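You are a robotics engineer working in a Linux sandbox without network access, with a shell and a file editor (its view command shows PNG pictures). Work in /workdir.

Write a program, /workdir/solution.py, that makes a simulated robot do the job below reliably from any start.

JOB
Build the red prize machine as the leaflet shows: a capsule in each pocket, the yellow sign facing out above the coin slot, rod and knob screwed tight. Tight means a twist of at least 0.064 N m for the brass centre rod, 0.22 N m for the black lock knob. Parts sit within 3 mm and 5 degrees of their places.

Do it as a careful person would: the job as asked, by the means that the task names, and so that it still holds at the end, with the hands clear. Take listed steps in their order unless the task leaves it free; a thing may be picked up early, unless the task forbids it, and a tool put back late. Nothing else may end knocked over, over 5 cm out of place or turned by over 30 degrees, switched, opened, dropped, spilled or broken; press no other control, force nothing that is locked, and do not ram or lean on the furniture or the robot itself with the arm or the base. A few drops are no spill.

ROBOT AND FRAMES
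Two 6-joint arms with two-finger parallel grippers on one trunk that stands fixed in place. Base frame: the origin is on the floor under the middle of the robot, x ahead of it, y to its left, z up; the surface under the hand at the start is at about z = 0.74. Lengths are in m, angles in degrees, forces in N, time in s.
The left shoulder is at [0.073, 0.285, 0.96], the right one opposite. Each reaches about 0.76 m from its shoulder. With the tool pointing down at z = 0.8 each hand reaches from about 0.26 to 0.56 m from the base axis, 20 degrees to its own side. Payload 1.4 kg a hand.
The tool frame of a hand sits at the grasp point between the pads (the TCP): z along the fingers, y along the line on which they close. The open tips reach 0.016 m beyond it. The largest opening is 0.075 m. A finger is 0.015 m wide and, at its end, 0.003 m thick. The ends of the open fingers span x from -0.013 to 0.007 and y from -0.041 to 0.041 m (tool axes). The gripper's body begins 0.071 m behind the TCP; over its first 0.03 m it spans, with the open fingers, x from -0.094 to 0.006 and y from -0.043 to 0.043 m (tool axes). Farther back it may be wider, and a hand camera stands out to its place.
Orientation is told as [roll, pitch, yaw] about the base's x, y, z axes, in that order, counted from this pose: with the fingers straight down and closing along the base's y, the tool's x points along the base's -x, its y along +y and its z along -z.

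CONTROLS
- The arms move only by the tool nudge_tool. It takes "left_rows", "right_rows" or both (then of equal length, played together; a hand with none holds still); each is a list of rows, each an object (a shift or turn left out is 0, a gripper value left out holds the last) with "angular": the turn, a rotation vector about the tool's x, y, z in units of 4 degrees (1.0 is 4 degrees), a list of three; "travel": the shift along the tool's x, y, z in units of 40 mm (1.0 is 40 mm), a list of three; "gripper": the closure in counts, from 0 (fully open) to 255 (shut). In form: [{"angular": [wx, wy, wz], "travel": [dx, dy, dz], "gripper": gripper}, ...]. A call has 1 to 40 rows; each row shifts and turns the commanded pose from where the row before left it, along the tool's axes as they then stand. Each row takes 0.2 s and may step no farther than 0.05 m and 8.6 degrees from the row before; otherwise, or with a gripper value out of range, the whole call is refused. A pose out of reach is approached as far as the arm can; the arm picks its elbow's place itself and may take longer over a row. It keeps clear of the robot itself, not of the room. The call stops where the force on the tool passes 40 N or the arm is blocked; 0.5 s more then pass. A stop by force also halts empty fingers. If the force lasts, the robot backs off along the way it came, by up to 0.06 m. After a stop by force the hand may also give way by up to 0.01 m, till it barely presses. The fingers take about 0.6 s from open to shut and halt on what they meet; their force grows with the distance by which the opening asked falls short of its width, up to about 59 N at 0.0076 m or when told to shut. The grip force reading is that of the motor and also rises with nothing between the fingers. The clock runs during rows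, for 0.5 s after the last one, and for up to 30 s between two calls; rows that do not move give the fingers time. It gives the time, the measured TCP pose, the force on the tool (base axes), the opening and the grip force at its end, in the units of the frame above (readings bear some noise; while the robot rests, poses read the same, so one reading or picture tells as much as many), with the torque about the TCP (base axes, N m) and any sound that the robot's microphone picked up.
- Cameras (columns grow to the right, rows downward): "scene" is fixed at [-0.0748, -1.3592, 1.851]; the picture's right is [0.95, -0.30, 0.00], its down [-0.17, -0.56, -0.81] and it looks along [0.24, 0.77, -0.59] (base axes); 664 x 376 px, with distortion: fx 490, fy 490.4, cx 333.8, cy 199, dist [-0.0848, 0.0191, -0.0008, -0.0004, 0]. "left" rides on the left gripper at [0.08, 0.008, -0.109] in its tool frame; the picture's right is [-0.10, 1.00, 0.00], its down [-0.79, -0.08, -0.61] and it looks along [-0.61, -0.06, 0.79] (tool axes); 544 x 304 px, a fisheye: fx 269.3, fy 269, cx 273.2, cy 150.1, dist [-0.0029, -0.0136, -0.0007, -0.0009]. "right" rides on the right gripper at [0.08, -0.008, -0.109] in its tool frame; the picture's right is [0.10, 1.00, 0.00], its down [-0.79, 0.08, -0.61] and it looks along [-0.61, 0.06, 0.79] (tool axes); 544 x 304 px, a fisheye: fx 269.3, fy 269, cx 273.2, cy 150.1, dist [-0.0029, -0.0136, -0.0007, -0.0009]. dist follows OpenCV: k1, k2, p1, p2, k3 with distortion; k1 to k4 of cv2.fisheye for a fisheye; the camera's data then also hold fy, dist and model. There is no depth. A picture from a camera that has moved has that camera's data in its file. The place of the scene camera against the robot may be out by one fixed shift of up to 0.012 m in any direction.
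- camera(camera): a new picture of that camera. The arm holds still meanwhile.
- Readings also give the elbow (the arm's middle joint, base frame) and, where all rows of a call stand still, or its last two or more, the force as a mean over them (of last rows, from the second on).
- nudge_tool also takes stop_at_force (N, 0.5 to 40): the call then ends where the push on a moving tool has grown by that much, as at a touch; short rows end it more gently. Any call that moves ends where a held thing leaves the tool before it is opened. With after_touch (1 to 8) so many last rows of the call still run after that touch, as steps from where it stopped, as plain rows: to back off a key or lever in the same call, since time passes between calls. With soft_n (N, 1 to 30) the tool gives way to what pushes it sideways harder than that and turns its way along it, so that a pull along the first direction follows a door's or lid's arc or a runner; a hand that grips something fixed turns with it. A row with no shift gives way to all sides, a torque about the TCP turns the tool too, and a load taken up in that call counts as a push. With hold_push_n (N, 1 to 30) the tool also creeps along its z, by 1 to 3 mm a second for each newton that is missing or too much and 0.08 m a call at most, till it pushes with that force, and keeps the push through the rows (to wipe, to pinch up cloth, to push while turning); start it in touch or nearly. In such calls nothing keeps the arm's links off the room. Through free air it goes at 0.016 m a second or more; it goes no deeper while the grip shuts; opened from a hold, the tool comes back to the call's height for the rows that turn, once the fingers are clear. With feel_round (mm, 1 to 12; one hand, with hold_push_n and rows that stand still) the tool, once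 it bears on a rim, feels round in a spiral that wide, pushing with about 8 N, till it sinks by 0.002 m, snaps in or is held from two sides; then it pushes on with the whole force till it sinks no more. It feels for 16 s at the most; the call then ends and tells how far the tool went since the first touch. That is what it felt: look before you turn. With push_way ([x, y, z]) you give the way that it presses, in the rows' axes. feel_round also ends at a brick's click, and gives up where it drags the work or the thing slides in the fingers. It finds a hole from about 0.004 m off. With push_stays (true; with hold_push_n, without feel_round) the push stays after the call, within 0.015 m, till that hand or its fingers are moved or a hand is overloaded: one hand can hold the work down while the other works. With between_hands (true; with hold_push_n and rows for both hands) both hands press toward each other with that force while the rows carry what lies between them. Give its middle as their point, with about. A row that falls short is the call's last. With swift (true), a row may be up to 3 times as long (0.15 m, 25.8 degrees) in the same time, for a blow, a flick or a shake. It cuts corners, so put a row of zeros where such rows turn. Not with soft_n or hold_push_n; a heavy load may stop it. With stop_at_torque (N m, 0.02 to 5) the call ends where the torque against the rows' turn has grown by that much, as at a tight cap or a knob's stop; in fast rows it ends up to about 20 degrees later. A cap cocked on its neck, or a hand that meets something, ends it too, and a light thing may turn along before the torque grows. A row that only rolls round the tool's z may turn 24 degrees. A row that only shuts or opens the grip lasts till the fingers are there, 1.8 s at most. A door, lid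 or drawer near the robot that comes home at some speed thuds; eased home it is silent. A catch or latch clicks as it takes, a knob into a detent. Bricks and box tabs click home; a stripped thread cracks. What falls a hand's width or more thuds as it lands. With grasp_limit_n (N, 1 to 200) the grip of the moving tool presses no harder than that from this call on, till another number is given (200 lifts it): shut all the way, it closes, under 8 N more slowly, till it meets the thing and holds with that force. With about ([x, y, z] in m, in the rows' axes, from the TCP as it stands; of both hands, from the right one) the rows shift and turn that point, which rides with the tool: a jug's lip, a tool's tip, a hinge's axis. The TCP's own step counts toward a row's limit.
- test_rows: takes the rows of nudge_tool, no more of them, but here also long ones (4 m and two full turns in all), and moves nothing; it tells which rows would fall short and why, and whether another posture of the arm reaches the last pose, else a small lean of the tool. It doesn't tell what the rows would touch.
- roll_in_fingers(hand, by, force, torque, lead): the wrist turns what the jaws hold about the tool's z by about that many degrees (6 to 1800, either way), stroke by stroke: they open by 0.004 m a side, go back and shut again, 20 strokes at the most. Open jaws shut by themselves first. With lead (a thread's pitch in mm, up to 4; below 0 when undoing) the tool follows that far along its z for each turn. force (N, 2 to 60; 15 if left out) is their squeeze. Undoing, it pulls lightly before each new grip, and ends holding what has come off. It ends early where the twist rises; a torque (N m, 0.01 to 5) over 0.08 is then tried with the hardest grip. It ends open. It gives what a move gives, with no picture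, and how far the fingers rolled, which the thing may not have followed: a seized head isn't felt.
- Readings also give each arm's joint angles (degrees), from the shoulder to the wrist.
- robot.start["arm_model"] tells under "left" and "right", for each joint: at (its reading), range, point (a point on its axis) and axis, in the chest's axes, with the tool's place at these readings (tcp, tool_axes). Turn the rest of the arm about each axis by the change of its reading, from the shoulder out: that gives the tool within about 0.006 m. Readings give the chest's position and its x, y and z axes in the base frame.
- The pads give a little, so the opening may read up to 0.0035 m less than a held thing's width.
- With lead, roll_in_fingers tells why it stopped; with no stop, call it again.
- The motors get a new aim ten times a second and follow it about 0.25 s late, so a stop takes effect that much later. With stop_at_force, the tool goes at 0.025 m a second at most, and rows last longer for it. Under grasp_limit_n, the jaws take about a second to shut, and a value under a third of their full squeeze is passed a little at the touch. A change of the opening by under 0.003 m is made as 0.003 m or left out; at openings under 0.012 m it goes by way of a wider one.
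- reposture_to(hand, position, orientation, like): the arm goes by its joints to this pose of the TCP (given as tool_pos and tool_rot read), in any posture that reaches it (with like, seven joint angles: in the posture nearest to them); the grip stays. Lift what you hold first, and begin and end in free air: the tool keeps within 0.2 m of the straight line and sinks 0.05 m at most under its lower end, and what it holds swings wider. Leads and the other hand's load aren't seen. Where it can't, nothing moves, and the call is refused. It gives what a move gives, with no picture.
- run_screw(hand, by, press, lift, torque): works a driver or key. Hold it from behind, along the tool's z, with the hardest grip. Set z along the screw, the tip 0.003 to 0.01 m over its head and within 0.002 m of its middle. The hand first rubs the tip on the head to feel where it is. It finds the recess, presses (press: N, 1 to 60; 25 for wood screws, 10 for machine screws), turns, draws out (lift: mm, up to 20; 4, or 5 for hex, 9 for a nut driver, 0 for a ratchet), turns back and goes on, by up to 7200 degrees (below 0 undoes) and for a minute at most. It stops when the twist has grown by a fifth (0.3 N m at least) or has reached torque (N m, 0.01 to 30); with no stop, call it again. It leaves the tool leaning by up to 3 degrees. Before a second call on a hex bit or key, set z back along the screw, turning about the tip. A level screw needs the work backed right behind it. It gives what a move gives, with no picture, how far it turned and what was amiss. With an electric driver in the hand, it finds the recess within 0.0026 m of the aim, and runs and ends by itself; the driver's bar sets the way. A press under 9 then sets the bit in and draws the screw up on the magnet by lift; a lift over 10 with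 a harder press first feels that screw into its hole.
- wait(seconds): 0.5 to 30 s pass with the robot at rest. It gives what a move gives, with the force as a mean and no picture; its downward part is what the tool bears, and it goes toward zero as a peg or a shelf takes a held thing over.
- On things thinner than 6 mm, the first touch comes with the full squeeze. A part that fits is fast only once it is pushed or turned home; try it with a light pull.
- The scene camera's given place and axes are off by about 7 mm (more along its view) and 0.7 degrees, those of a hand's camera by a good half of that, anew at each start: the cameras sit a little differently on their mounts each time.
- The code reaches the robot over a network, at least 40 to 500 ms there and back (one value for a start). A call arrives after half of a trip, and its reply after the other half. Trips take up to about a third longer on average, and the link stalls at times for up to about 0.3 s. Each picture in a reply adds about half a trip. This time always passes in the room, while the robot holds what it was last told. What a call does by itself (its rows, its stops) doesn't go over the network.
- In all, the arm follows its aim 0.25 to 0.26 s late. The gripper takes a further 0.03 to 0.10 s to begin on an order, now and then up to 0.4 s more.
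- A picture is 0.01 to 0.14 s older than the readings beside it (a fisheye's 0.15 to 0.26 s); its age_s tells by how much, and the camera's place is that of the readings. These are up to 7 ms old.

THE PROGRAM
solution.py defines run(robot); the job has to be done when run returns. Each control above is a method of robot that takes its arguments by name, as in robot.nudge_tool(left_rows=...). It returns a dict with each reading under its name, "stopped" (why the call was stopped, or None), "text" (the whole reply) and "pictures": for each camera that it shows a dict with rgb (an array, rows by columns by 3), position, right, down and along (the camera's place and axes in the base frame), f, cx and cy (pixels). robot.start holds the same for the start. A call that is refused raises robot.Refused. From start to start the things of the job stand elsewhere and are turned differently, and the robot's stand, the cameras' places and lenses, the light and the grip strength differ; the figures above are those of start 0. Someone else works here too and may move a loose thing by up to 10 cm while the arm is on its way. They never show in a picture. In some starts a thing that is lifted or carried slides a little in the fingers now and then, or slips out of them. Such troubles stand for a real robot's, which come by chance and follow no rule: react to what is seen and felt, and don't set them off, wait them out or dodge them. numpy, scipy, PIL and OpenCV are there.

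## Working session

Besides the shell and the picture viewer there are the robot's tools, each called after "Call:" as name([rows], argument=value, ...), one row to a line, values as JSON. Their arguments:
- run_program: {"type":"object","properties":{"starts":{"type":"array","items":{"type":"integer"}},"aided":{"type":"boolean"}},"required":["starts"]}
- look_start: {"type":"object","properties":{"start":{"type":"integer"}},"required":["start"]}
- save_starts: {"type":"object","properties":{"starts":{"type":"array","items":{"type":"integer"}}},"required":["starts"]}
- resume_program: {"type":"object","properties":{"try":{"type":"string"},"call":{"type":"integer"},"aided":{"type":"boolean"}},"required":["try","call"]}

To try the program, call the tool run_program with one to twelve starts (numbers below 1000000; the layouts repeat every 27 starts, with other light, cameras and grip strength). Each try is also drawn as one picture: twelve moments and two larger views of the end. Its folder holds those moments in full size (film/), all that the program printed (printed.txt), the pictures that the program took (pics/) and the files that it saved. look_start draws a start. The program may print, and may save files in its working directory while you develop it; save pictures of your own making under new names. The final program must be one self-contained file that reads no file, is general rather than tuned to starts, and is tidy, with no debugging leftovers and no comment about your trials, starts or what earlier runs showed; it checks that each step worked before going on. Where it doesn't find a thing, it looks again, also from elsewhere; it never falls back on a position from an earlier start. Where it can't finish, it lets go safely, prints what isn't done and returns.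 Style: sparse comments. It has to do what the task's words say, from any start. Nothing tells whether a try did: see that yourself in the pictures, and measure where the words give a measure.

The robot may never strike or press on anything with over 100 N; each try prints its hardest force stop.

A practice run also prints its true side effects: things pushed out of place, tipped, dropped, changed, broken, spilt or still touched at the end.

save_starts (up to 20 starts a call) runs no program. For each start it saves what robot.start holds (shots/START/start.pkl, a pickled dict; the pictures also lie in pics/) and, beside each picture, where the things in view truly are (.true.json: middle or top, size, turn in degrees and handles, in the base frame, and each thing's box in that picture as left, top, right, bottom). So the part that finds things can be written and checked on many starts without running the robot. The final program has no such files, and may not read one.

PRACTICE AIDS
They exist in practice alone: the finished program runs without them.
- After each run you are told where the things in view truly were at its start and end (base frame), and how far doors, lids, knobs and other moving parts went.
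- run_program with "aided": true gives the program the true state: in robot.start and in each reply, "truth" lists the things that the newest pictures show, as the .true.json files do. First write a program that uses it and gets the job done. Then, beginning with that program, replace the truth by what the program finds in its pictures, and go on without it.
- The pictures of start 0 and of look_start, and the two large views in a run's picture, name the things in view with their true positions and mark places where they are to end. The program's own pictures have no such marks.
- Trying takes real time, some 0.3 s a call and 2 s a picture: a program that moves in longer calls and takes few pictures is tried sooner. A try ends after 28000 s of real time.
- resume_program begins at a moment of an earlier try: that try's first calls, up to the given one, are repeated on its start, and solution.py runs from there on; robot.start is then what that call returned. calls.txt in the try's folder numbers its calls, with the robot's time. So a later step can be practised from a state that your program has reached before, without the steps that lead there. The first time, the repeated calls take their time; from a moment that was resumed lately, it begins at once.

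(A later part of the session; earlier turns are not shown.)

Call:
run_program(starts=[182,184,185,186,187,188,164,167,169,170,172,173])

```text
start 182: the program ran to its end; ended at 2268 s after 863 calls; force stops 0; side effects: none; picture: runs/036_start182/film.png
truly, at the start (base frame, m): prize machine base middle [0.318, -0.043, 0.791], turned -72.0 degrees; pocket wheel middle [0.557, 0.107, 0.758], turned 104.0 degrees; yellow capsule middle [0.422, 0.25, 0.76], turned -99.0 degrees; yellow capsule middle [0.415, 0.204, 0.76], turned -99.0 degrees; yellow capsule middle [0.408, 0.157, 0.76], turned -99.0 degrees; yellow capsule middle [0.401, 0.111, 0.76], turned -99.0 degrees; corner post middle [0.322, -0.218, 0.807], turned -69.0 degrees; corner post middle [0.335, -0.252, 0.807], turned -69.0 degrees; corner post middle [0.348, -0.285, 0.807], turned -69.0 degrees; corner post middle [0.361, -0.319, 0.807], turned -69.0 degrees; sign pane middle [0.467, -0.207, 0.795], turned -102.0 degrees; plain pane middle [0.502, -0.215, 0.795], turned -102.0 degrees; plain pane middle [0.538, -0.222, 0.795], turned -102.0 degrees; plain pane middle [0.573, -0.229, 0.795], turned -102.0 degrees; prize machine lid middle [0.474, 0.4, 0.754], turned 144.0 degrees; brass centre rod middle [0.374, -0.353, 0.811], turned -69.0 degrees
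truly, at the end (base frame, m): prize machine base middle [0.349, -0.061, 0.791], turned -102.0 degrees; pocket wheel middle [0.36, -0.063, 0.85], turned 78.0 degrees; yellow capsule middle [0.332, -0.056, 0.848], turned -103.0 degrees; yellow capsule middle [0.366, -0.035, 0.848], turned -100.0 degrees; yellow capsule middle [0.389, -0.069, 0.848], turned -161.0 degrees; yellow capsule middle [0.353, -0.092, 0.848], turned -72.0 degrees; corner post middle [0.293, -0.107, 0.87], turned -12.0 degrees; corner post middle [0.404, -0.131, 0.87], turned -12.0 degrees; corner post middle [0.316, 0.004, 0.87], turned 78.0 degrees; corner post middle [0.428, -0.019, 0.87], turned 78.0 degrees; sign pane middle [0.304, -0.051, 0.882], turned -102.0 degrees; plain pane middle [0.372, -0.008, 0.882], turned 168.0 degrees; plain pane middle [0.349, -0.119, 0.882], turned 168.0 degrees; plain pane middle [0.416, -0.075, 0.882], turned -102.0 degrees; prize machine lid middle [0.36, -0.064, 0.94], turned 78.0 degrees; brass centre rod middle [0.36, -0.063, 0.901], turned 83.0 degrees
The rod resists 0.1 N m after 6.0 turns.
The knob resists 0.3 N m after 6.2 turns.
The prize machine is built.

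start 184: the program ran to its end; ended at 2763 s after 986 calls; force stops 0; side effects: none; picture: runs/036_start184/film.png
truly, at the start (base frame, m): prize machine base middle [0.574, -0.063, 0.791], turned 97.0 degrees; pocket wheel middle [0.537, 0.142, 0.758], turned -73.0 degrees; yellow capsule middle [0.384, 0.12, 0.76], turned -118.0 degrees; yellow capsule middle [0.362, 0.078, 0.76], turned -118.0 degrees; yellow capsule middle [0.34, 0.037, 0.76], turned -118.0 degrees; yellow capsule middle [0.317, -0.004, 0.76], turned -118.0 degrees; corner post middle [0.288, -0.189, 0.807], turned -62.0 degrees; corner post middle [0.305, -0.221, 0.807], turned -62.0 degrees; corner post middle [0.322, -0.253, 0.807], turned -62.0 degrees; corner post middle [0.339, -0.284, 0.807], turned -62.0 degrees; sign pane middle [0.591, -0.223, 0.795], turned -126.0 degrees; plain pane middle [0.62, -0.245, 0.795], turned -126.0 degrees; plain pane middle [0.649, -0.266, 0.795], turned -126.0 degrees; plain pane middle [0.678, -0.287, 0.795], turned -126.0 degrees; prize machine lid middle [0.505, 0.368, 0.754], turned 170.0 degrees; brass centre rod middle [0.356, -0.316, 0.811], turned -62.0 degrees
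truly, at the end (base frame, m): prize machine base middle [0.427, -0.095, 0.791], turned 156.0 degrees; pocket wheel middle [0.422, -0.105, 0.85], turned -114.0 degrees; yellow capsule middle [0.396, -0.092, 0.848], turned -56.0 degrees; yellow capsule middle [0.411, -0.131, 0.848], turned -115.0 degrees; yellow capsule middle [0.449, -0.118, 0.848], turned 126.0 degrees; yellow capsule middle [0.435, -0.078, 0.848], turned -115.0 degrees; corner post middle [0.347, -0.133, 0.87], turned -24.0 degrees; corner post middle [0.451, -0.18, 0.87], turned -24.0 degrees; corner post middle [0.394, -0.029, 0.87], turned 66.0 degrees; corner post middle [0.497, -0.076, 0.87], turned 66.0 degrees; sign pane middle [0.445, -0.053, 0.882], turned 155.0 degrees; plain pane middle [0.399, -0.156, 0.882], turned 156.0 degrees; plain pane middle [0.37, -0.081, 0.882], turned -114.0 degrees; plain pane middle [0.474, -0.128, 0.882], turned -114.0 degrees; prize machine lid middle [0.422, -0.106, 0.94], turned 156.0 degrees; brass centre rod middle [0.422, -0.105, 0.901], turned 70.0 degrees
The rod resists 0.1 N m after 6.0 turns.
The knob resists 0.3 N m after 6.1 turns.
The prize machine is built.

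start 185: the program ran to its end; ended at 2359 s after 980 calls; force stops 0; side effects: none; picture: runs/036_start185/film.png
truly, at the start (base frame, m): prize machine base middle [0.346, 0.043, 0.791], turned -105.0 degrees; pocket wheel middle [0.551, 0.088, 0.758], turned 99.0 degrees; yellow capsule middle [0.347, 0.319, 0.76], turned -106.0 degrees; yellow capsule middle [0.334, 0.274, 0.76], turned -106.0 degrees; yellow capsule middle [0.321, 0.229, 0.76], turned -106.0 degrees; yellow capsule middle [0.307, 0.184, 0.76], turned -106.0 degrees; corner post middle [0.309, -0.086, 0.807], turned -85.0 degrees; corner post middle [0.312, -0.122, 0.807], turned -85.0 degrees; corner post middle [0.315, -0.158, 0.807], turned -85.0 degrees; corner post middle [0.317, -0.194, 0.807], turned -85.0 degrees; sign pane middle [0.414, -0.217, 0.795], turned -77.0 degrees; plain pane middle [0.449, -0.208, 0.795], turned -77.0 degrees; plain pane middle [0.484, -0.2, 0.795], turned -77.0 degrees; plain pane middle [0.519, -0.192, 0.795], turned -77.0 degrees; prize machine lid middle [0.551, 0.403, 0.754], turned -32.0 degrees; brass centre rod middle [0.32, -0.23, 0.811], turned -85.0 degrees
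truly, at the end (base frame, m): prize machine base middle [0.327, 0.037, 0.791], turned -175.0 degrees; pocket wheel middle [0.328, 0.026, 0.85], turned 5.0 degrees; yellow capsule middle [0.325, 0.055, 0.848], turned -114.0 degrees; yellow capsule middle [0.299, 0.023, 0.848], turned -115.0 degrees; yellow capsule middle [0.331, -0.004, 0.848], turned -115.0 degrees; yellow capsule middle [0.357, 0.028, 0.848], turned -116.0 degrees; corner post middle [0.276, -0.036, 0.87], turned -84.0 degrees; corner post middle [0.389, -0.026, 0.87], turned -85.0 degrees; corner post middle [0.266, 0.078, 0.87], turned -85.0 degrees; corner post middle [0.38, 0.087, 0.87], turned -85.0 degrees; sign pane middle [0.323, 0.083, 0.882], turned -175.0 degrees; plain pane middle [0.385, 0.03, 0.882], turned -85.0 degrees; plain pane middle [0.271, 0.021, 0.882], turned -85.0 degrees; plain pane middle [0.333, -0.031, 0.882], turned 5.0 degrees; prize machine lid middle [0.328, 0.026, 0.94], turned -85.0 degrees; brass centre rod middle [0.328, 0.026, 0.901], turned 70.0 degrees
The rod resists 0.1 N m after 6.0 turns.
The knob resists 0.3 N m after 6.1 turns.
The prize machine is built.

start 186: the program ran to its end; ended at 3000 s after 1314 calls; force stops 0; side effects: none; picture: runs/036_start186/film.png
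truly, at the start (base frame, m): prize machine base middle [0.366, 0.006, 0.791], turned -82.0 degrees; pocket wheel middle [0.328, 0.208, 0.758], turned -26.0 degrees; yellow capsule middle [0.534, 0.29, 0.76], turned -118.0 degrees; yellow capsule middle [0.512, 0.249, 0.76], turned -118.0 degrees; yellow capsule middle [0.489, 0.207, 0.76], turned -118.0 degrees; yellow capsule middle [0.467, 0.166, 0.76], turned -118.0 degrees; corner post middle [0.368, -0.124, 0.807], turned -107.0 degrees; corner post middle [0.358, -0.158, 0.807], turned -107.0 degrees; corner post middle [0.348, -0.193, 0.807], turned -107.0 degrees; corner post middle [0.337, -0.227, 0.807], turned -107.0 degrees; sign pane middle [0.515, -0.175, 0.795], turned -69.0 degrees; plain pane middle [0.548, -0.162, 0.795], turned -69.0 degrees; plain pane middle [0.582, -0.149, 0.795], turned -69.0 degrees; plain pane middle [0.615, -0.136, 0.795], turned -69.0 degrees; prize machine lid middle [0.505, 0.484, 0.754], turned -60.0 degrees; brass centre rod middle [0.327, -0.262, 0.811], turned -107.0 degrees
truly, at the end (base frame, m): prize machine base middle [0.334, -0.006, 0.791], turned -3.0 degrees; pocket wheel middle [0.334, 0.005, 0.85], turned -3.0 degrees; yellow capsule middle [0.335, 0.035, 0.848], turned -153.0 degrees; yellow capsule middle [0.305, 0.007, 0.848], turned -153.0 degrees; yellow capsule middle [0.333, -0.024, 0.848], turned -122.0 degrees; yellow capsule middle [0.365, 0.004, 0.848], turned -125.0 degrees; corner post middle [0.274, -0.048, 0.87], turned -3.0 degrees; corner post middle [0.388, -0.054, 0.87], turned 177.0 degrees; corner post middle [0.28, 0.066, 0.87], turned -93.0 degrees; corner post middle [0.394, 0.06, 0.87], turned -93.0 degrees; sign pane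 middle [0.331, -0.051, 0.882], turned -3.0 degrees; plain pane middle [0.391, 0.003, 0.882], turned 87.0 degrees; plain pane middle [0.278, 0.009, 0.882], turned 87.0 degrees; plain pane middle [0.337, 0.063, 0.882], turned -3.0 degrees; prize machine lid middle [0.335, 0.005, 0.94], turned 177.0 degrees; brass centre rod middle [0.334, 0.005, 0.901], turned 59.0 degrees
The rod resists 0.1 N m after 6.0 turns.
The knob resists 0.3 N m after 6.3 turns.
The prize machine is built.

start 187: the program ran to its end; ended at 2278 s after 872 calls; force stops 0; side effects: none; picture: runs/036_start187/film.png
truly, at the start (base frame, m): prize machine base middle [0.504, -0.094, 0.791], turned 73.0 degrees; pocket wheel middle [0.508, 0.075, 0.758], turned 84.0 degrees; yellow capsule middle [0.301, 0.147, 0.76], turned -93.0 degrees; yellow capsule middle [0.299, 0.1, 0.76], turned -93.0 degrees; yellow capsule middle [0.297, 0.054, 0.76], turned -93.0 degrees; yellow capsule middle [0.295, 0.007, 0.76], turned -93.0 degrees; corner post middle [0.375, -0.235, 0.807], turned -97.0 degrees; corner post middle [0.37, -0.271, 0.807], turned -97.0 degrees; corner post middle [0.366, -0.306, 0.807], turned -97.0 degrees; corner post middle [0.361, -0.342, 0.807], turned -97.0 degrees; sign pane middle [0.55, -0.291, 0.795], turned -104.0 degrees; plain pane middle [0.585, -0.3, 0.795], turned -104.0 degrees; plain pane middle [0.62, -0.309, 0.795], turned -104.0 degrees; plain pane middle [0.655, -0.318, 0.795], turned -104.0 degrees; prize machine lid middle [0.541, 0.245, 0.754], turned -16.0 degrees; brass centre rod middle [0.357, -0.378, 0.811], turned -97.0 degrees
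truly, at the end (base frame, m): prize machine base middle [0.408, -0.086, 0.791], turned 162.0 degrees; pocket wheel middle [0.405, -0.096, 0.85], turned -18.0 degrees; yellow capsule middle [0.378, -0.087, 0.848], turned -167.0 degrees; yellow capsule middle [0.395, -0.125, 0.848], turned -108.0 degrees; yellow capsule middle [0.432, -0.105, 0.848], turned -108.0 degrees; yellow capsule middle [0.414, -0.067, 0.848], turned -108.0 degrees; corner post middle [0.333, -0.133, 0.87], turned -108.0 degrees; corner post middle [0.442, -0.168, 0.87], turned -18.0 degrees; corner post middle [0.368, -0.025, 0.87], turned 72.0 degrees; corner post middle [0.476, -0.059, 0.87], turned 73.0 degrees; sign pane middle [0.422, -0.042, 0.882], turned 162.0 degrees; plain pane middle [0.388, -0.15, 0.882], turned 162.0 degrees; plain pane middle [0.351, -0.079, 0.882], turned -108.0 degrees; plain pane middle [0.459, -0.114, 0.882], turned -108.0 degrees; prize machine lid middle [0.405, -0.097, 0.94], turned -108.0 degrees; brass centre rod middle [0.405, -0.096, 0.901], turned 73.0 degrees
The rod resists 0.1 N m after 6.0 turns.
The knob resists 0.3 N m after 6.1 turns.
The prize machine is built.

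start 188: the program ran to its end; ended at 2548 s after 988 calls; force stops 0; side effects: none; picture: runs/036_start188/film.png
truly, at the start (base frame, m): prize machine base middle [0.591, 0.08, 0.791], turned 173.0 degrees; pocket wheel middle [0.419, -0.113, 0.758], turned 154.0 degrees; yellow capsule middle [0.334, 0.197, 0.76], turned -81.0 degrees; yellow capsule middle [0.342, 0.15, 0.76], turned -81.0 degrees; yellow capsule middle [0.349, 0.104, 0.76], turned -81.0 degrees; yellow capsule middle [0.356, 0.057, 0.76], turned -81.0 degrees; corner post middle [0.455, -0.252, 0.807], turned -106.0 degrees; corner post middle [0.445, -0.286, 0.807], turned -106.0 degrees; corner post middle [0.436, -0.321, 0.807], turned -106.0 degrees; corner post middle [0.426, -0.356, 0.807], turned -106.0 degrees; sign pane middle [0.544, -0.317, 0.795], turned -78.0 degrees; plain pane middle [0.579, -0.309, 0.795], turned -78.0 degrees; plain pane middle [0.614, -0.302, 0.795], turned -78.0 degrees; plain pane middle [0.649, -0.295, 0.795], turned -78.0 degrees; prize machine lid middle [0.588, 0.278, 0.754], turned -105.0 degrees; brass centre rod middle [0.416, -0.39, 0.811], turned -106.0 degrees
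truly, at the end (base frame, m): prize machine base middle [0.407, -0.096, 0.791], turned 73.0 degrees; pocket wheel middle [0.397, -0.093, 0.85], turned 162.0 degrees; yellow capsule middle [0.387, -0.121, 0.848], turned 163.0 degrees; yellow capsule middle [0.368, -0.084, 0.848], turned -141.0 degrees; yellow capsule middle [0.426, -0.101, 0.848], turned -141.0 degrees; yellow capsule middle [0.406, -0.065, 0.848], turned -76.0 degrees; corner post middle [0.325, -0.13, 0.87], turned -17.0 degrees; corner post middle [0.434, -0.164, 0.87], turned -17.0 degrees; corner post middle [0.359, -0.021, 0.87], turned 73.0 degrees; corner post middle [0.468, -0.055, 0.87], turned -17.0 degrees; sign pane middle [0.451, -0.109, 0.882], turned 73.0 degrees; plain pane middle [0.343, -0.076, 0.882], turned 72.0 degrees; plain pane middle [0.38, -0.147, 0.882], turned -17.0 degrees; plain pane middle [0.414, -0.038, 0.882], turned -17.0 degrees; prize machine lid middle [0.397, -0.092, 0.94], turned 163.0 degrees; brass centre rod middle [0.397, -0.093, 0.901], turned 76.0 degrees
The rod resists 0.1 N m after 6.0 turns.
The knob resists 0.3 N m after 6.1 turns.
The prize machine is built.

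start 164: the program ran to its end; ended at 2291 s after 952 calls; force stops 0; side effects: none; picture: runs/036_start164/film.png
truly, at the start (base frame, m): prize machine base middle [0.442, -0.053, 0.791], turned 57.0 degrees; pocket wheel middle [0.571, 0.172, 0.758], turned -122.0 degrees; yellow capsule middle [0.429, 0.267, 0.76], turned -90.0 degrees; yellow capsule middle [0.429, 0.22, 0.76], turned -90.0 degrees; yellow capsule middle [0.429, 0.173, 0.76], turned -90.0 degrees; yellow capsule middle [0.429, 0.126, 0.76], turned -90.0 degrees; corner post middle [0.421, -0.246, 0.807], turned -76.0 degrees; corner post middle [0.43, -0.281, 0.807], turned -76.0 degrees; corner post middle [0.439, -0.316, 0.807], turned -76.0 degrees; corner post middle [0.448, -0.351, 0.807], turned -76.0 degrees; sign pane middle [0.611, -0.263, 0.795], turned -69.0 degrees; plain pane middle [0.645, -0.251, 0.795], turned -69.0 degrees; plain pane middle [0.678, -0.238, 0.795], turned -69.0 degrees; plain pane middle [0.712, -0.225, 0.795], turned -69.0 degrees; prize machine lid middle [0.61, 0.367, 0.754], turned 116.0 degrees; brass centre rod middle [0.457, -0.386, 0.811], turned -76.0 degrees
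truly, at the end (base frame, m): prize machine base middle [0.43, -0.076, 0.791], turned 78.0 degrees; pocket wheel middle [0.42, -0.073, 0.85], turned 168.0 degrees; yellow capsule middle [0.414, -0.102, 0.848], turned 136.0 degrees; yellow capsule middle [0.449, -0.08, 0.848], turned 168.0 degrees; yellow capsule middle [0.425, -0.045, 0.848], turned -103.0 degrees; yellow capsule middle [0.392, -0.067, 0.848], turned -162.0 degrees; corner post middle [0.352, -0.117, 0.87], turned -12.0 degrees; corner post middle [0.376, -0.005, 0.87], turned 78.0 degrees; corner post middle [0.463, -0.141, 0.87], turned -13.0 degrees; corner post middle [0.488, -0.03, 0.87], turned -12.0 degrees; sign pane middle [0.476, -0.085, 0.882], turned 78.0 degrees; plain pane middle [0.431, -0.018, 0.882], turned -12.0 degrees; plain pane middle [0.364, -0.061, 0.882], turned 77.0 degrees; plain pane middle [0.407, -0.129, 0.882], turned -12.0 degrees; prize machine lid middle [0.42, -0.074, 0.94], turned 78.0 degrees; brass centre rod middle [0.42, -0.073, 0.901], turned 81.0 degrees
The rod resists 0.1 N m after 6.0 turns.
The knob resists 0.3 N m after 6.1 turns.
The prize machine is built.

start 167: the program ran to its end; ended at 2744 s after 1010 calls; force stops 0; side effects: none; picture: runs/036_start167/film.png
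truly, at the start (base frame, m): prize machine base middle [0.598, -0.115, 0.791], turned 72.0 degrees; pocket wheel middle [0.38, -0.095, 0.758], turned 18.0 degrees; yellow capsule middle [0.471, 0.166, 0.76], turned -77.0 degrees; yellow capsule middle [0.482, 0.12, 0.76], turned -77.0 degrees; yellow capsule middle [0.492, 0.074, 0.76], turned -77.0 degrees; yellow capsule middle [0.503, 0.029, 0.76], turned -77.0 degrees; corner post middle [0.427, -0.203, 0.807], turned -98.0 degrees; corner post middle [0.423, -0.239, 0.807], turned -98.0 degrees; corner post middle [0.418, -0.274, 0.807], turned -98.0 degrees; corner post middle [0.413, -0.31, 0.807], turned -98.0 degrees; sign pane middle [0.626, -0.354, 0.795], turned -82.0 degrees; plain pane middle [0.662, -0.35, 0.795], turned -82.0 degrees; plain pane middle [0.697, -0.345, 0.795], turned -82.0 degrees; plain pane middle [0.733, -0.34, 0.795], turned -82.0 degrees; prize machine lid middle [0.627, 0.1, 0.754], turned 179.0 degrees; brass centre rod middle [0.408, -0.346, 0.811], turned -98.0 degrees
truly, at the end (base frame, m): prize machine base middle [0.42, -0.085, 0.791], turned 80.0 degrees; pocket wheel middle [0.41, -0.083, 0.85], turned 81.0 degrees; yellow capsule middle [0.406, -0.113, 0.848], turned 170.0 degrees; yellow capsule middle [0.438, -0.088, 0.848], turned -159.0 degrees; yellow capsule middle [0.415, -0.054, 0.848], turned -70.0 degrees; yellow capsule middle [0.381, -0.078, 0.848], turned -70.0 degrees; corner post middle [0.344, -0.13, 0.87], turned -100.0 degrees; corner post middle [0.364, -0.017, 0.87], turned -100.0 degrees; corner post middle [0.456, -0.149, 0.87], turned -10.0 degrees; corner post middle [0.476, -0.037, 0.87], turned -10.0 degrees; sign pane middle [0.466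, -0.093, 0.882], turned 80.0 degrees; plain pane middle [0.419, -0.027, 0.882], turned -10.0 degrees; plain pane middle [0.354, -0.073, 0.882], turned 80.0 degrees; plain pane middle [0.4, -0.139, 0.882], turned -10.0 degrees; prize machine lid middle [0.41, -0.083, 0.94], turned 169.0 degrees; brass centre rod middle [0.41, -0.083, 0.901], turned 55.0 degrees
The rod resists 0.1 N m after 6.0 turns.
The knob resists 0.3 N m after 6.1 turns.
The prize machine is built.

start 169: the program ran to its end; ended at 2332 s after 862 calls; force stops 0; side effects: none; picture: runs/036_start169/film.png
truly, at the start (base frame, m): prize machine base middle [0.438, 0.042, 0.791], turned -172.0 degrees; pocket wheel middle [0.661, 0.088, 0.758], turned -82.0 degrees; yellow capsule middle [0.465, 0.349, 0.76], turned -110.0 degrees; yellow capsule middle [0.45, 0.304, 0.76], turned -110.0 degrees; yellow capsule middle [0.434, 0.26, 0.76], turned -110.0 degrees; yellow capsule middle [0.418, 0.216, 0.76], turned -110.0 degrees; corner post middle [0.356, -0.106, 0.807], turned -91.0 degrees; corner post middle [0.355, -0.142, 0.807], turned -91.0 degrees; corner post middle [0.354, -0.178, 0.807], turned -91.0 degrees; corner post middle [0.354, -0.214, 0.807], turned -91.0 degrees; sign pane middle [0.47, -0.144, 0.795], turned -117.0 degrees; plain pane middle [0.502, -0.161, 0.795], turned -117.0 degrees; plain pane middle [0.534, -0.177, 0.795], turned -117.0 degrees; plain pane middle [0.566, -0.194, 0.795], turned -117.0 degrees; prize machine lid middle [0.613, 0.34, 0.754], turned 161.0 degrees; brass centre rod middle [0.353, -0.25, 0.811], turned -91.0 degrees
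truly, at the end (base frame, m): prize machine base middle [0.386, 0.019, 0.791], turned 175.0 degrees; pocket wheel middle [0.384, 0.007, 0.85], turned 175.0 degrees; yellow capsule middle [0.355, 0.009, 0.848], turned -128.0 degrees; yellow capsule middle [0.387, 0.037, 0.848], turned -125.0 degrees; yellow capsule middle [0.415, 0.005, 0.848], turned -126.0 degrees; yellow capsule middle [0.382, -0.021, 0.848], turned -127.0 degrees; corner post middle [0.323, -0.044, 0.87], turned -95.0 degrees; corner post middle [0.436, -0.054, 0.87], turned 175.0 degrees; corner post middle [0.333, 0.069, 0.87], turned -95.0 degrees; corner post middle [0.447, 0.06, 0.87], turned -95.0 degrees; sign pane middle [0.39, 0.065, 0.882], turned 175.0 degrees; plain pane middle [0.442, 0.003, 0.882], turned -95.0 degrees; plain pane middle [0.379, -0.049, 0.882], turned 175.0 degrees; plain pane middle [0.328, 0.013, 0.882], turned -95.0 degrees; prize machine lid middle [0.384, 0.008, 0.94], turned 85.0 degrees; brass centre rod middle [0.385, 0.008, 0.901], turned 89.0 degrees
The rod resists 0.1 N m after 6.0 turns.
The knob resists 0.3 N m after 6.1 turns.
The prize machine is built.

start 170: the program ran to its end; ended at 2789 s after 1081 calls; force stops 0; side effects: none; picture: runs/036_start170/film.png
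truly, at the start (base frame, m): prize machine base middle [0.605, 0.077, 0.791], turned 83.0 degrees; pocket wheel middle [0.436, 0.127, 0.758], turned -81.0 degrees; yellow capsule middle [0.448, 0.38, 0.76], turned -85.0 degrees; yellow capsule middle [0.452, 0.333, 0.76], turned -85.0 degrees; yellow capsule middle [0.456, 0.286, 0.76], turned -85.0 degrees; yellow capsule middle [0.461, 0.239, 0.76], turned -85.0 degrees; corner post middle [0.433, -0.144, 0.807], turned -88.0 degrees; corner post middle [0.434, -0.18, 0.807], turned -88.0 degrees; corner post middle [0.436, -0.216, 0.807], turned -88.0 degrees; corner post middle [0.437, -0.252, 0.807], turned -88.0 degrees; sign pane middle [0.645, -0.154, 0.795], turned -58.0 degrees; plain pane middle [0.675, -0.135, 0.795], turned -58.0 degrees; plain pane middle [0.706, -0.116, 0.795], turned -58.0 degrees; plain pane middle [0.737, -0.098, 0.795], turned -58.0 degrees; prize machine lid middle [0.619, 0.289, 0.754], turned -108.0 degrees; brass centre rod middle [0.438, -0.288, 0.811], turned -88.0 degrees
truly, at the end (base frame, m): prize machine base middle [0.416, -0.036, 0.791], turned 93.0 degrees; pocket wheel middle [0.405, -0.036, 0.85], turned -87.0 degrees; yellow capsule middle [0.407, -0.067, 0.848], turned -87.0 degrees; yellow capsule middle [0.435, -0.035, 0.848], turned 154.0 degrees; yellow capsule middle [0.375, -0.038, 0.848], turned -147.0 degrees; yellow capsule middle [0.403, -0.007, 0.848], turned -86.0 degrees; corner post middle [0.351, -0.096, 0.87], turned -87.0 degrees; corner post middle [0.345, 0.018, 0.87], turned 93.0 degrees; corner post middle [0.465, -0.09, 0.87], turned 4.0 degrees; corner post middle [0.459, 0.024, 0.87], turned -177.0 degrees; sign pane middle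 [0.462, -0.033, 0.882], turned 93.0 degrees; plain pane middle [0.402, 0.021, 0.882], turned 3.0 degrees; plain pane middle [0.348, -0.04, 0.882], turned 93.0 degrees; plain pane middle [0.408, -0.093, 0.882], turned 4.0 degrees; prize machine lid middle [0.405, -0.036, 0.94], turned -177.0 degrees; brass centre rod middle [0.405, -0.036, 0.901], turned 71.0 degrees
The rod resists 0.1 N m after 6.0 turns.
The knob resists 0.3 N m after 6.2 turns.
The prize machine is built.

start 172: the program ran to its end; ended at 2655 s after 1002 calls; force stops 0; side effects: none; picture: runs/036_start172/film.png
truly, at the start (base frame, m): prize machine base middle [0.607, 0.015, 0.791], turned -171.0 degrees; pocket wheel middle [0.343, 0.174, 0.758], turned -81.0 degrees; yellow capsule middle [0.446, 0.194, 0.76], turned -89.0 degrees; yellow capsule middle [0.447, 0.147, 0.76], turned -89.0 degrees; yellow capsule middle [0.447, 0.1, 0.76], turned -89.0 degrees; yellow capsule middle [0.448, 0.053, 0.76], turned -89.0 degrees; corner post middle [0.396, -0.17, 0.807], turned -100.0 degrees; corner post middle [0.39, -0.205, 0.807], turned -100.0 degrees; corner post middle [0.384, -0.241, 0.807], turned -100.0 degrees; corner post middle [0.378, -0.276, 0.807], turned -100.0 degrees; sign pane middle [0.608, -0.161, 0.795], turned -107.0 degrees; plain pane middle [0.643, -0.172, 0.795], turned -107.0 degrees; plain pane middle [0.677, -0.183, 0.795], turned -107.0 degrees; plain pane middle [0.711, -0.193, 0.795], turned -107.0 degrees; prize machine lid middle [0.6, 0.307, 0.754], turned 176.0 degrees; brass centre rod middle [0.372, -0.312, 0.811], turned -100.0 degrees
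truly, at the end (base frame, m): prize machine base middle [0.363, -0.056, 0.791], turned -91.0 degrees; pocket wheel middle [0.373, -0.056, 0.85], turned 179.0 degrees; yellow capsule middle [0.344, -0.055, 0.848], turned -152.0 degrees; yellow capsule middle [0.374, -0.085, 0.848], turned 148.0 degrees; yellow capsule middle [0.403, -0.056, 0.848], turned -149.0 degrees; yellow capsule middle [0.373, -0.026, 0.848], turned -90.0 degrees; corner post middle [0.316, -0.112, 0.87], turned -91.0 degrees; corner post middle [0.317, 0.002, 0.87], turned -91.0 degrees; corner post middle [0.43, -0.114, 0.87], turned 178.0 degrees; corner post middle [0.431, 0.0, 0.87], turned -91.0 degrees; sign pane middle [0.317, -0.055, 0.882], turned -91.0 degrees; plain pane middle [0.372, -0.113, 0.882], turned 179.0 degrees; plain pane middle [0.374, 0.001, 0.882], turned 179.0 degrees; plain pane middle [0.431, -0.056, 0.882], turned -91.0 degrees; prize machine lid middle [0.373, -0.056, 0.94], turned 89.0 degrees; brass centre rod middle [0.374, -0.056, 0.901], turned 64.0 degrees
The rod resists 0.1 N m after 6.0 turns.
The knob resists 0.3 N m after 6.1 turns.
The prize machine is built.

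start 173: the program ran to its end; ended at 2476 s after 1024 calls; force stops 0; side effects: none; picture: runs/036_start173/film.png
truly, at the start (base frame, m): prize machine base middle [0.633, -0.095, 0.791], turned 179.0 degrees; pocket wheel middle [0.431, -0.067, 0.758], turned -107.0 degrees; yellow capsule middle [0.452, 0.246, 0.76], turned -92.0 degrees; yellow capsule middle [0.45, 0.199, 0.76], turned -92.0 degrees; yellow capsule middle [0.448, 0.152, 0.76], turned -92.0 degrees; yellow capsule middle [0.447, 0.105, 0.76], turned -92.0 degrees; corner post middle [0.344, -0.202, 0.807], turned -64.0 degrees; corner post middle [0.36, -0.234, 0.807], turned -64.0 degrees; corner post middle [0.376, -0.267, 0.807], turned -64.0 degrees; corner post middle [0.392, -0.299, 0.807], turned -64.0 degrees; sign pane middle [0.596, -0.287, 0.795], turned -94.0 degrees; plain pane middle [0.632, -0.289, 0.795], turned -94.0 degrees; plain pane middle [0.667, -0.292, 0.795], turned -94.0 degrees; plain pane middle [0.703, -0.294, 0.795], turned -94.0 degrees; prize machine lid middle [0.602, 0.11, 0.754], turned 151.0 degrees; brass centre rod middle [0.407, -0.331, 0.811], turned -64.0 degrees
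truly, at the end (base frame, m): prize machine base middle [0.408, -0.064, 0.791], turned 170.0 degrees; pocket wheel middle [0.405, -0.075, 0.85], turned 170.0 degrees; yellow capsule middle [0.401, -0.103, 0.848], turned 139.0 degrees; yellow capsule middle [0.435, -0.08, 0.848], turned 170.0 degrees; yellow capsule middle [0.411, -0.046, 0.848], turned -100.0 degrees; yellow capsule middle [0.376, -0.069, 0.848], turned -131.0 degrees; corner post middle [0.339, -0.121, 0.87], turned -9.0 degrees; corner post middle [0.36, -0.009, 0.87], turned 80.0 degrees; corner post middle [0.452, -0.141, 0.87], turned -10.0 degrees; corner post middle [0.472, -0.03, 0.87], turned -10.0 degrees; sign pane middle [0.416, -0.019, 0.882], turned 169.0 degrees; plain pane middle [0.462, -0.085, 0.882], turned -100.0 degrees; plain pane middle [0.349, -0.065, 0.882], turned -100.0 degrees; plain pane middle [0.395, -0.131, 0.882], turned 170.0 degrees; prize machine lid middle [0.406, -0.076, 0.94], turned 79.0 degrees; brass centre rod middle [0.406, -0.075, 0.901], turned 79.0 degrees
The rod resists 0.1 N m after 6.0 turns.
The knob resists 0.3 N m after 6.1 turns.
The prize machine is built.
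```

```bash
cd /workdir; ls runs/036_start182 runs/036_start182/film; tail -5 runs/036_start182/calls.txt | cut -c1-250; python3 -c "
from PIL import Image
print(Image.open('runs/036_start182/film.png').size)
import glob
for f in sorted(glob.glob('runs/036_start182/film/*')): print(f, Image.open(f).size if f.endswith('png') else '')"
```

```text
runs/036_start182:
calls.txt
film
film.png
pics
printed.txt
solution.py

runs/036_start182/film:
00_0s.png
01_62s.png
02_129s.png
03_224s.png
04_357s.png
05_566s.png
06_783s.png
07_1027s.png
08_1271s.png
09_1566s.png
10_1928s.png
11_2268s.png
859 2260.9 s nudge_tool
860 2262.1 s nudge_tool
861 2263.3 s nudge_tool
862 2264.6 s nudge_tool
863 2268.3 s nudge_tool
(1280, 1000)
runs/036_start182/film/00_0s.png (640, 400)
runs/036_start182/film/01_62s.png (640, 400)
runs/036_start182/film/02_129s.png (640, 400)
runs/036_start182/film/03_224s.png (640, 400)
runs/036_start182/film/04_357s.png (640, 400)
runs/036_start182/film/05_566s.png (640, 400)
runs/036_start182/film/06_783s.png (640, 400)
runs/036_start182/film/07_1027s.png (640, 400)
runs/036_start182/film/08_1271s.png (640, 400)
runs/036_start182/film/09_1566s.png (640, 400)
runs/036_start182/film/10_1928s.png (640, 400)
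runs/036_start182/film/11_2268s.png (640, 400)
```

View /workdir/runs/036_start182/film.png

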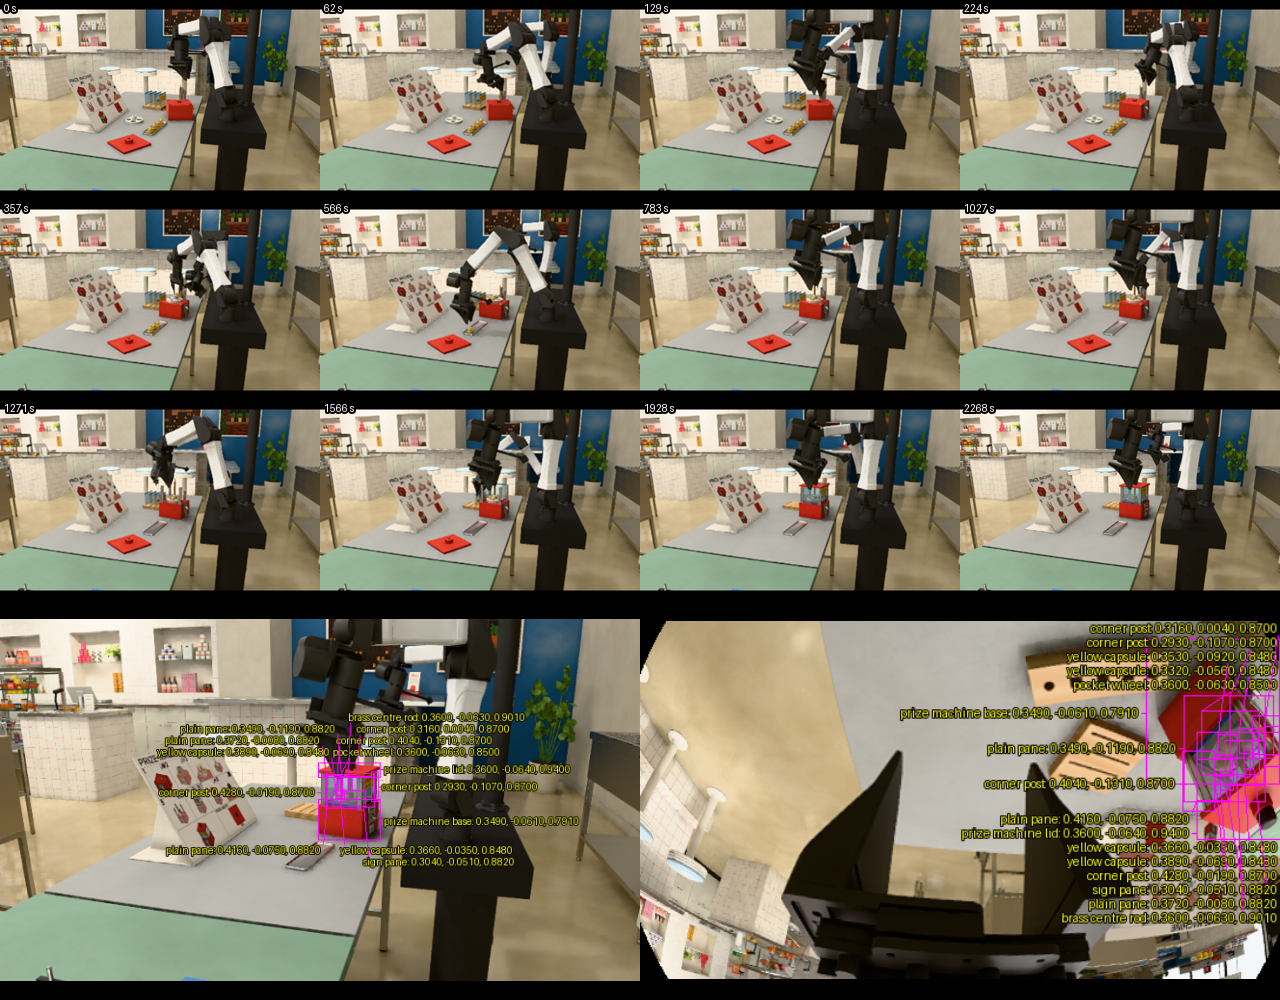

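```bash
cd /workdir && cat > dev/endpics.py <<'EOF'
import sys, glob, cv2, numpy as np
run = sys.argv[1]
tiles = []
for d in sorted(glob.glob(f'/workdir/runs/{run}_start*')):
    fs = sorted(glob.glob(d + '/pics/*.png'), key=lambda f: int(f.split('/')[-1].split('_')[0]))[-2:]
    for f in fs:
        im = cv2.imread(f)
        b, g, r = np.moveaxis(im.astype(float), -1, 0)
        m = ((r - np.maximum(g, b)) / (r + 25) > 0.35) & (g - b < 0.45 * (r - b))
        n, lab, st, cen = cv2.connectedComponentsWithStats(m.astype(np.uint8))
        c = cen[1 + st[1:, 4].argmax()] if n > 1 else (272, 152)
        x0, y0 = int(np.clip(c[0] - 130, 0, 544 - 260)), int(np.clip(c[1] - 120, 0, 304 - 240))
        t = im[y0:y0 + 240, x0:x0 + 260].copy()
        cv2.putText(t, d.split('start')[-1] + ' ' + f.split('/')[-1][:-4], (3, 14), 0, 0.5, (0, 255, 0), 1)
        tiles.append(t)
while len(tiles) % 6: tiles.append(tiles[0] * 0)
cv2.imwrite('/tmp/end.png', np.vstack([np.hstack(tiles[i:i + 6]) for i in range(0, len(tiles), 6)]))
EOF
python3 dev/endpics.py 036; ls runs/036_start182/pics | wc -l
```

```text
418
```

View /tmp/end.png

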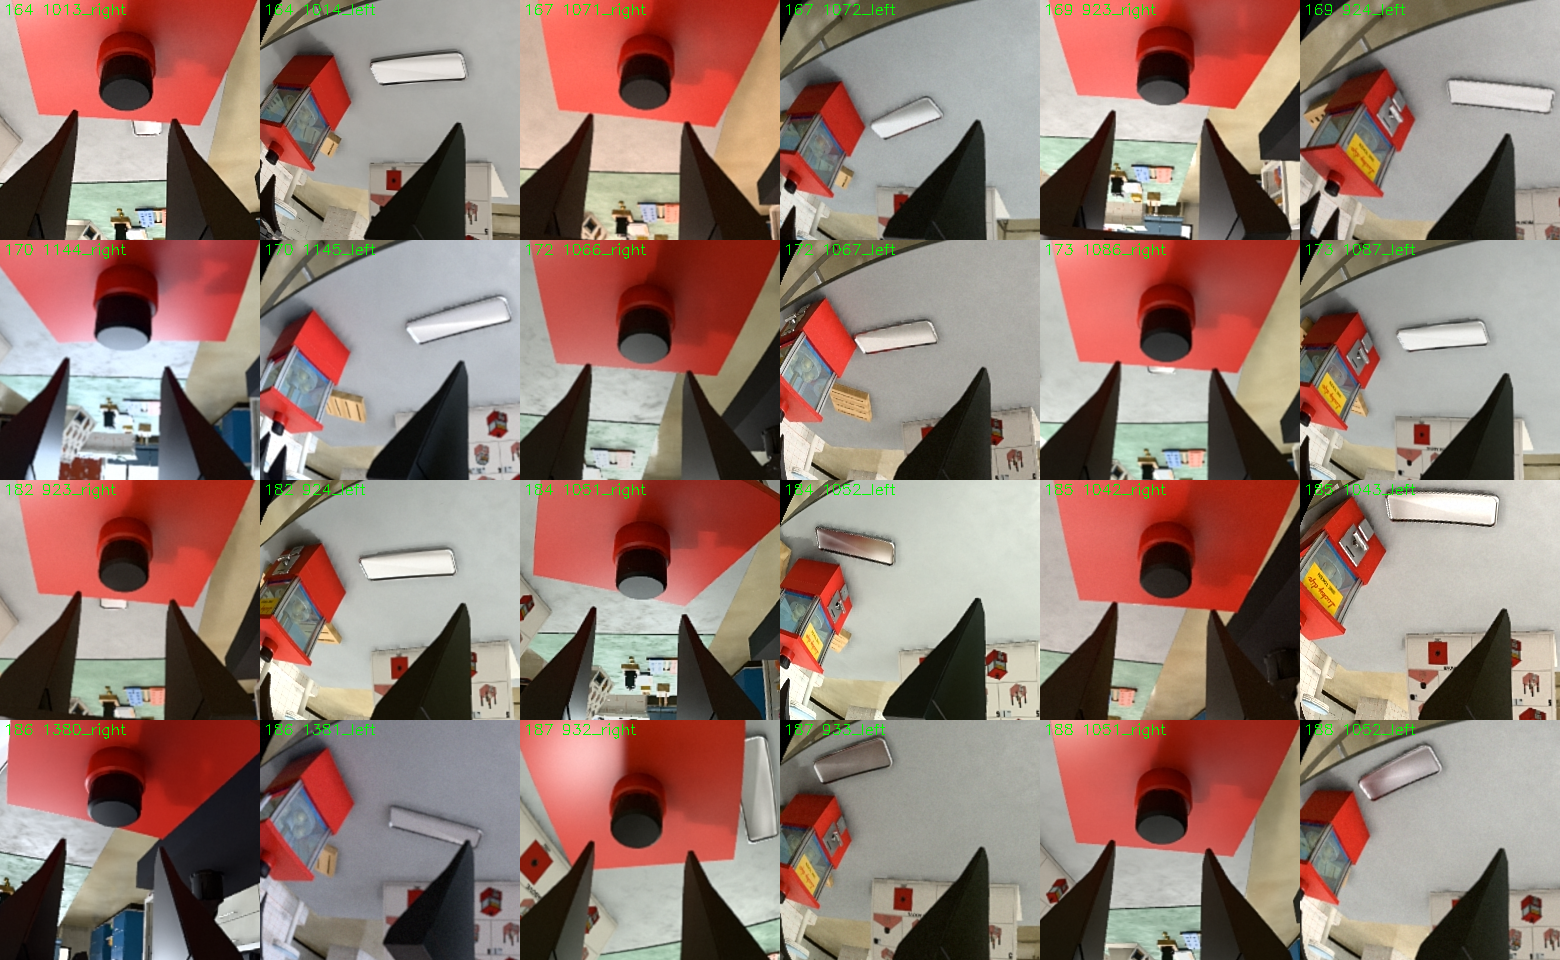

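```bash
cd /workdir && cat > dev/chk.py <<'EOF'
import sys, numpy as np
# start, base x y yaw, then x y (mm) of: wheel, 4 capsules, 4 posts, sign, 3 panes, lid, rod
for l in sys.stdin:
    v = np.array(l.split(), float); a = np.radians(v[3]); p = v[4:].reshape(-1, 2) @ [1, 1j]
    p = (p - (v[1] + 1j * v[2])) * np.exp(-1j * a) - 11j
    q = 1j ** np.arange(4)
    def worst(x, seats):
        d = np.abs(x[:, None] - seats); assert len(set(d.argmin(1))) == len(x)
        return d.min(1).max()
    print(int(v[0]), 'wheel %.1f caps %.1f posts %.1f sign %.1f panes %.1f lid %.1f rod %.1f' % (abs(p[0]), worst(p[1:5], 30 * q), worst(p[5:9], (57 + 57j) * q), abs(p[9] + 57j), worst(p[9:13], 57 * q), abs(p[13]), abs(p[14])))
EOF
python3 dev/chk.py <<'EOF'
182 349 -61 -102 360 -63 332 -56 366 -35 389 -69 353 -92 293 -107 404 -131 316 4 428 -19 304 -51 372 -8 349 -119 416 -75 360 -64 360 -63
184 427 -95 156 422 -105 396 -92 411 -131 449 -118 435 -78 347 -133 451 -180 394 -29 497 -76 445 -53 399 -156 370 -81 474 -128 422 -106 422 -105
185 327 37 -175 328 26 325 55 299 23 331 -4 357 28 276 -36 389 -26 266 78 380 87 323 83 385 30 271 21 333 -31 328 26 328 26
186 334 -6 -3 334 5 335 35 305 7 333 -24 365 4 274 -48 388 -54 280 66 394 60 331 -51 391 3 278 9 337 63 335 5 334 5
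187 408 -86 162 405 -96 378 -87 395 -125 432 -105 414 -67 333 -133 442 -168 368 -25 476 -59 422 -42 388 -150 351 -79 459 -114 405 -97 405 -96
188 407 -96 73 397 -93 387 -121 368 -84 426 -101 406 -65 325 -130 434 -164 359 -21 468 -55 451 -109 343 -76 380 -147 414 -38 397 -92 397 -93
164 430 -76 78 420 -73 414 -102 449 -80 425 -45 392 -67 352 -117 376 -5 463 -141 488 -30 476 -85 431 -18 364 -61 407 -129 420 -74 420 -73
167 420 -85 80 410 -83 406 -113 438 -88 415 -54 381 -78 344 -130 364 -17 456 -149 476 -37 466 -93 419 -27 354 -73 400 -139 410 -83 410 -83
169 386 19 175 384 7 355 9 387 37 415 5 382 -21 323 -44 436 -54 333 69 447 60 390 65 442 3 379 -49 328 13 384 8 385 8
170 416 -36 93 405 -36 407 -67 435 -35 375 -38 403 -7 351 -96 345 18 465 -90 459 24 462 -33 402 21 348 -40 408 -93 405 -36 405 -36
172 363 -56 -91 373 -56 344 -55 374 -85 403 -56 373 -26 316 -112 317 2 430 -114 431 0 317 -55 372 -113 374 1 431 -56 373 -56 374 -56
173 408 -64 170 405 -75 401 -103 435 -80 411 -46 376 -69 339 -121 360 -9 452 -141 472 -30 416 -19 462 -85 349 -65 395 -131 406 -76 406 -75
EOF
```

```text
182 wheel 0.4 caps 1.9 posts 0.9 sign 0.4 panes 1.1 lid 0.8 rod 0.4
184 wheel 0.5 caps 1.6 posts 1.0 sign 0.7 panes 1.2 lid 1.1 rod 0.5
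185 wheel 0.1 caps 1.1 posts 0.8 sign 0.2 panes 1.0 lid 0.1 rod 0.1
186 wheel 0.6 caps 1.1 posts 1.3 sign 1.1 panes 1.2 lid 0.4 rod 0.6
187 wheel 0.6 caps 1.9 posts 1.0 sign 0.3 panes 1.2 lid 0.7 rod 0.6
188 wheel 0.6 caps 1.2 posts 0.7 sign 0.4 panes 1.0 lid 0.9 rod 0.6
164 wheel 1.0 caps 2.2 posts 1.3 sign 1.2 panes 1.2 lid 0.8 rod 1.0
167 wheel 0.8 caps 2.1 posts 1.1 sign 0.7 panes 1.0 lid 0.8 rod 0.8
169 wheel 1.5 caps 1.7 posts 0.9 sign 0.2 panes 1.1 lid 1.0 rod 0.1
170 wheel 0.6 caps 0.6 posts 0.7 sign 0.6 panes 0.7 lid 0.6 rod 0.6
172 wheel 1.0 caps 1.5 posts 1.0 sign 0.2 panes 1.2 lid 1.0 rod 0.2
173 wheel 1.1 caps 1.4 posts 1.4 sign 0.3 panes 1.2 lid 1.2 rod 0.2
```

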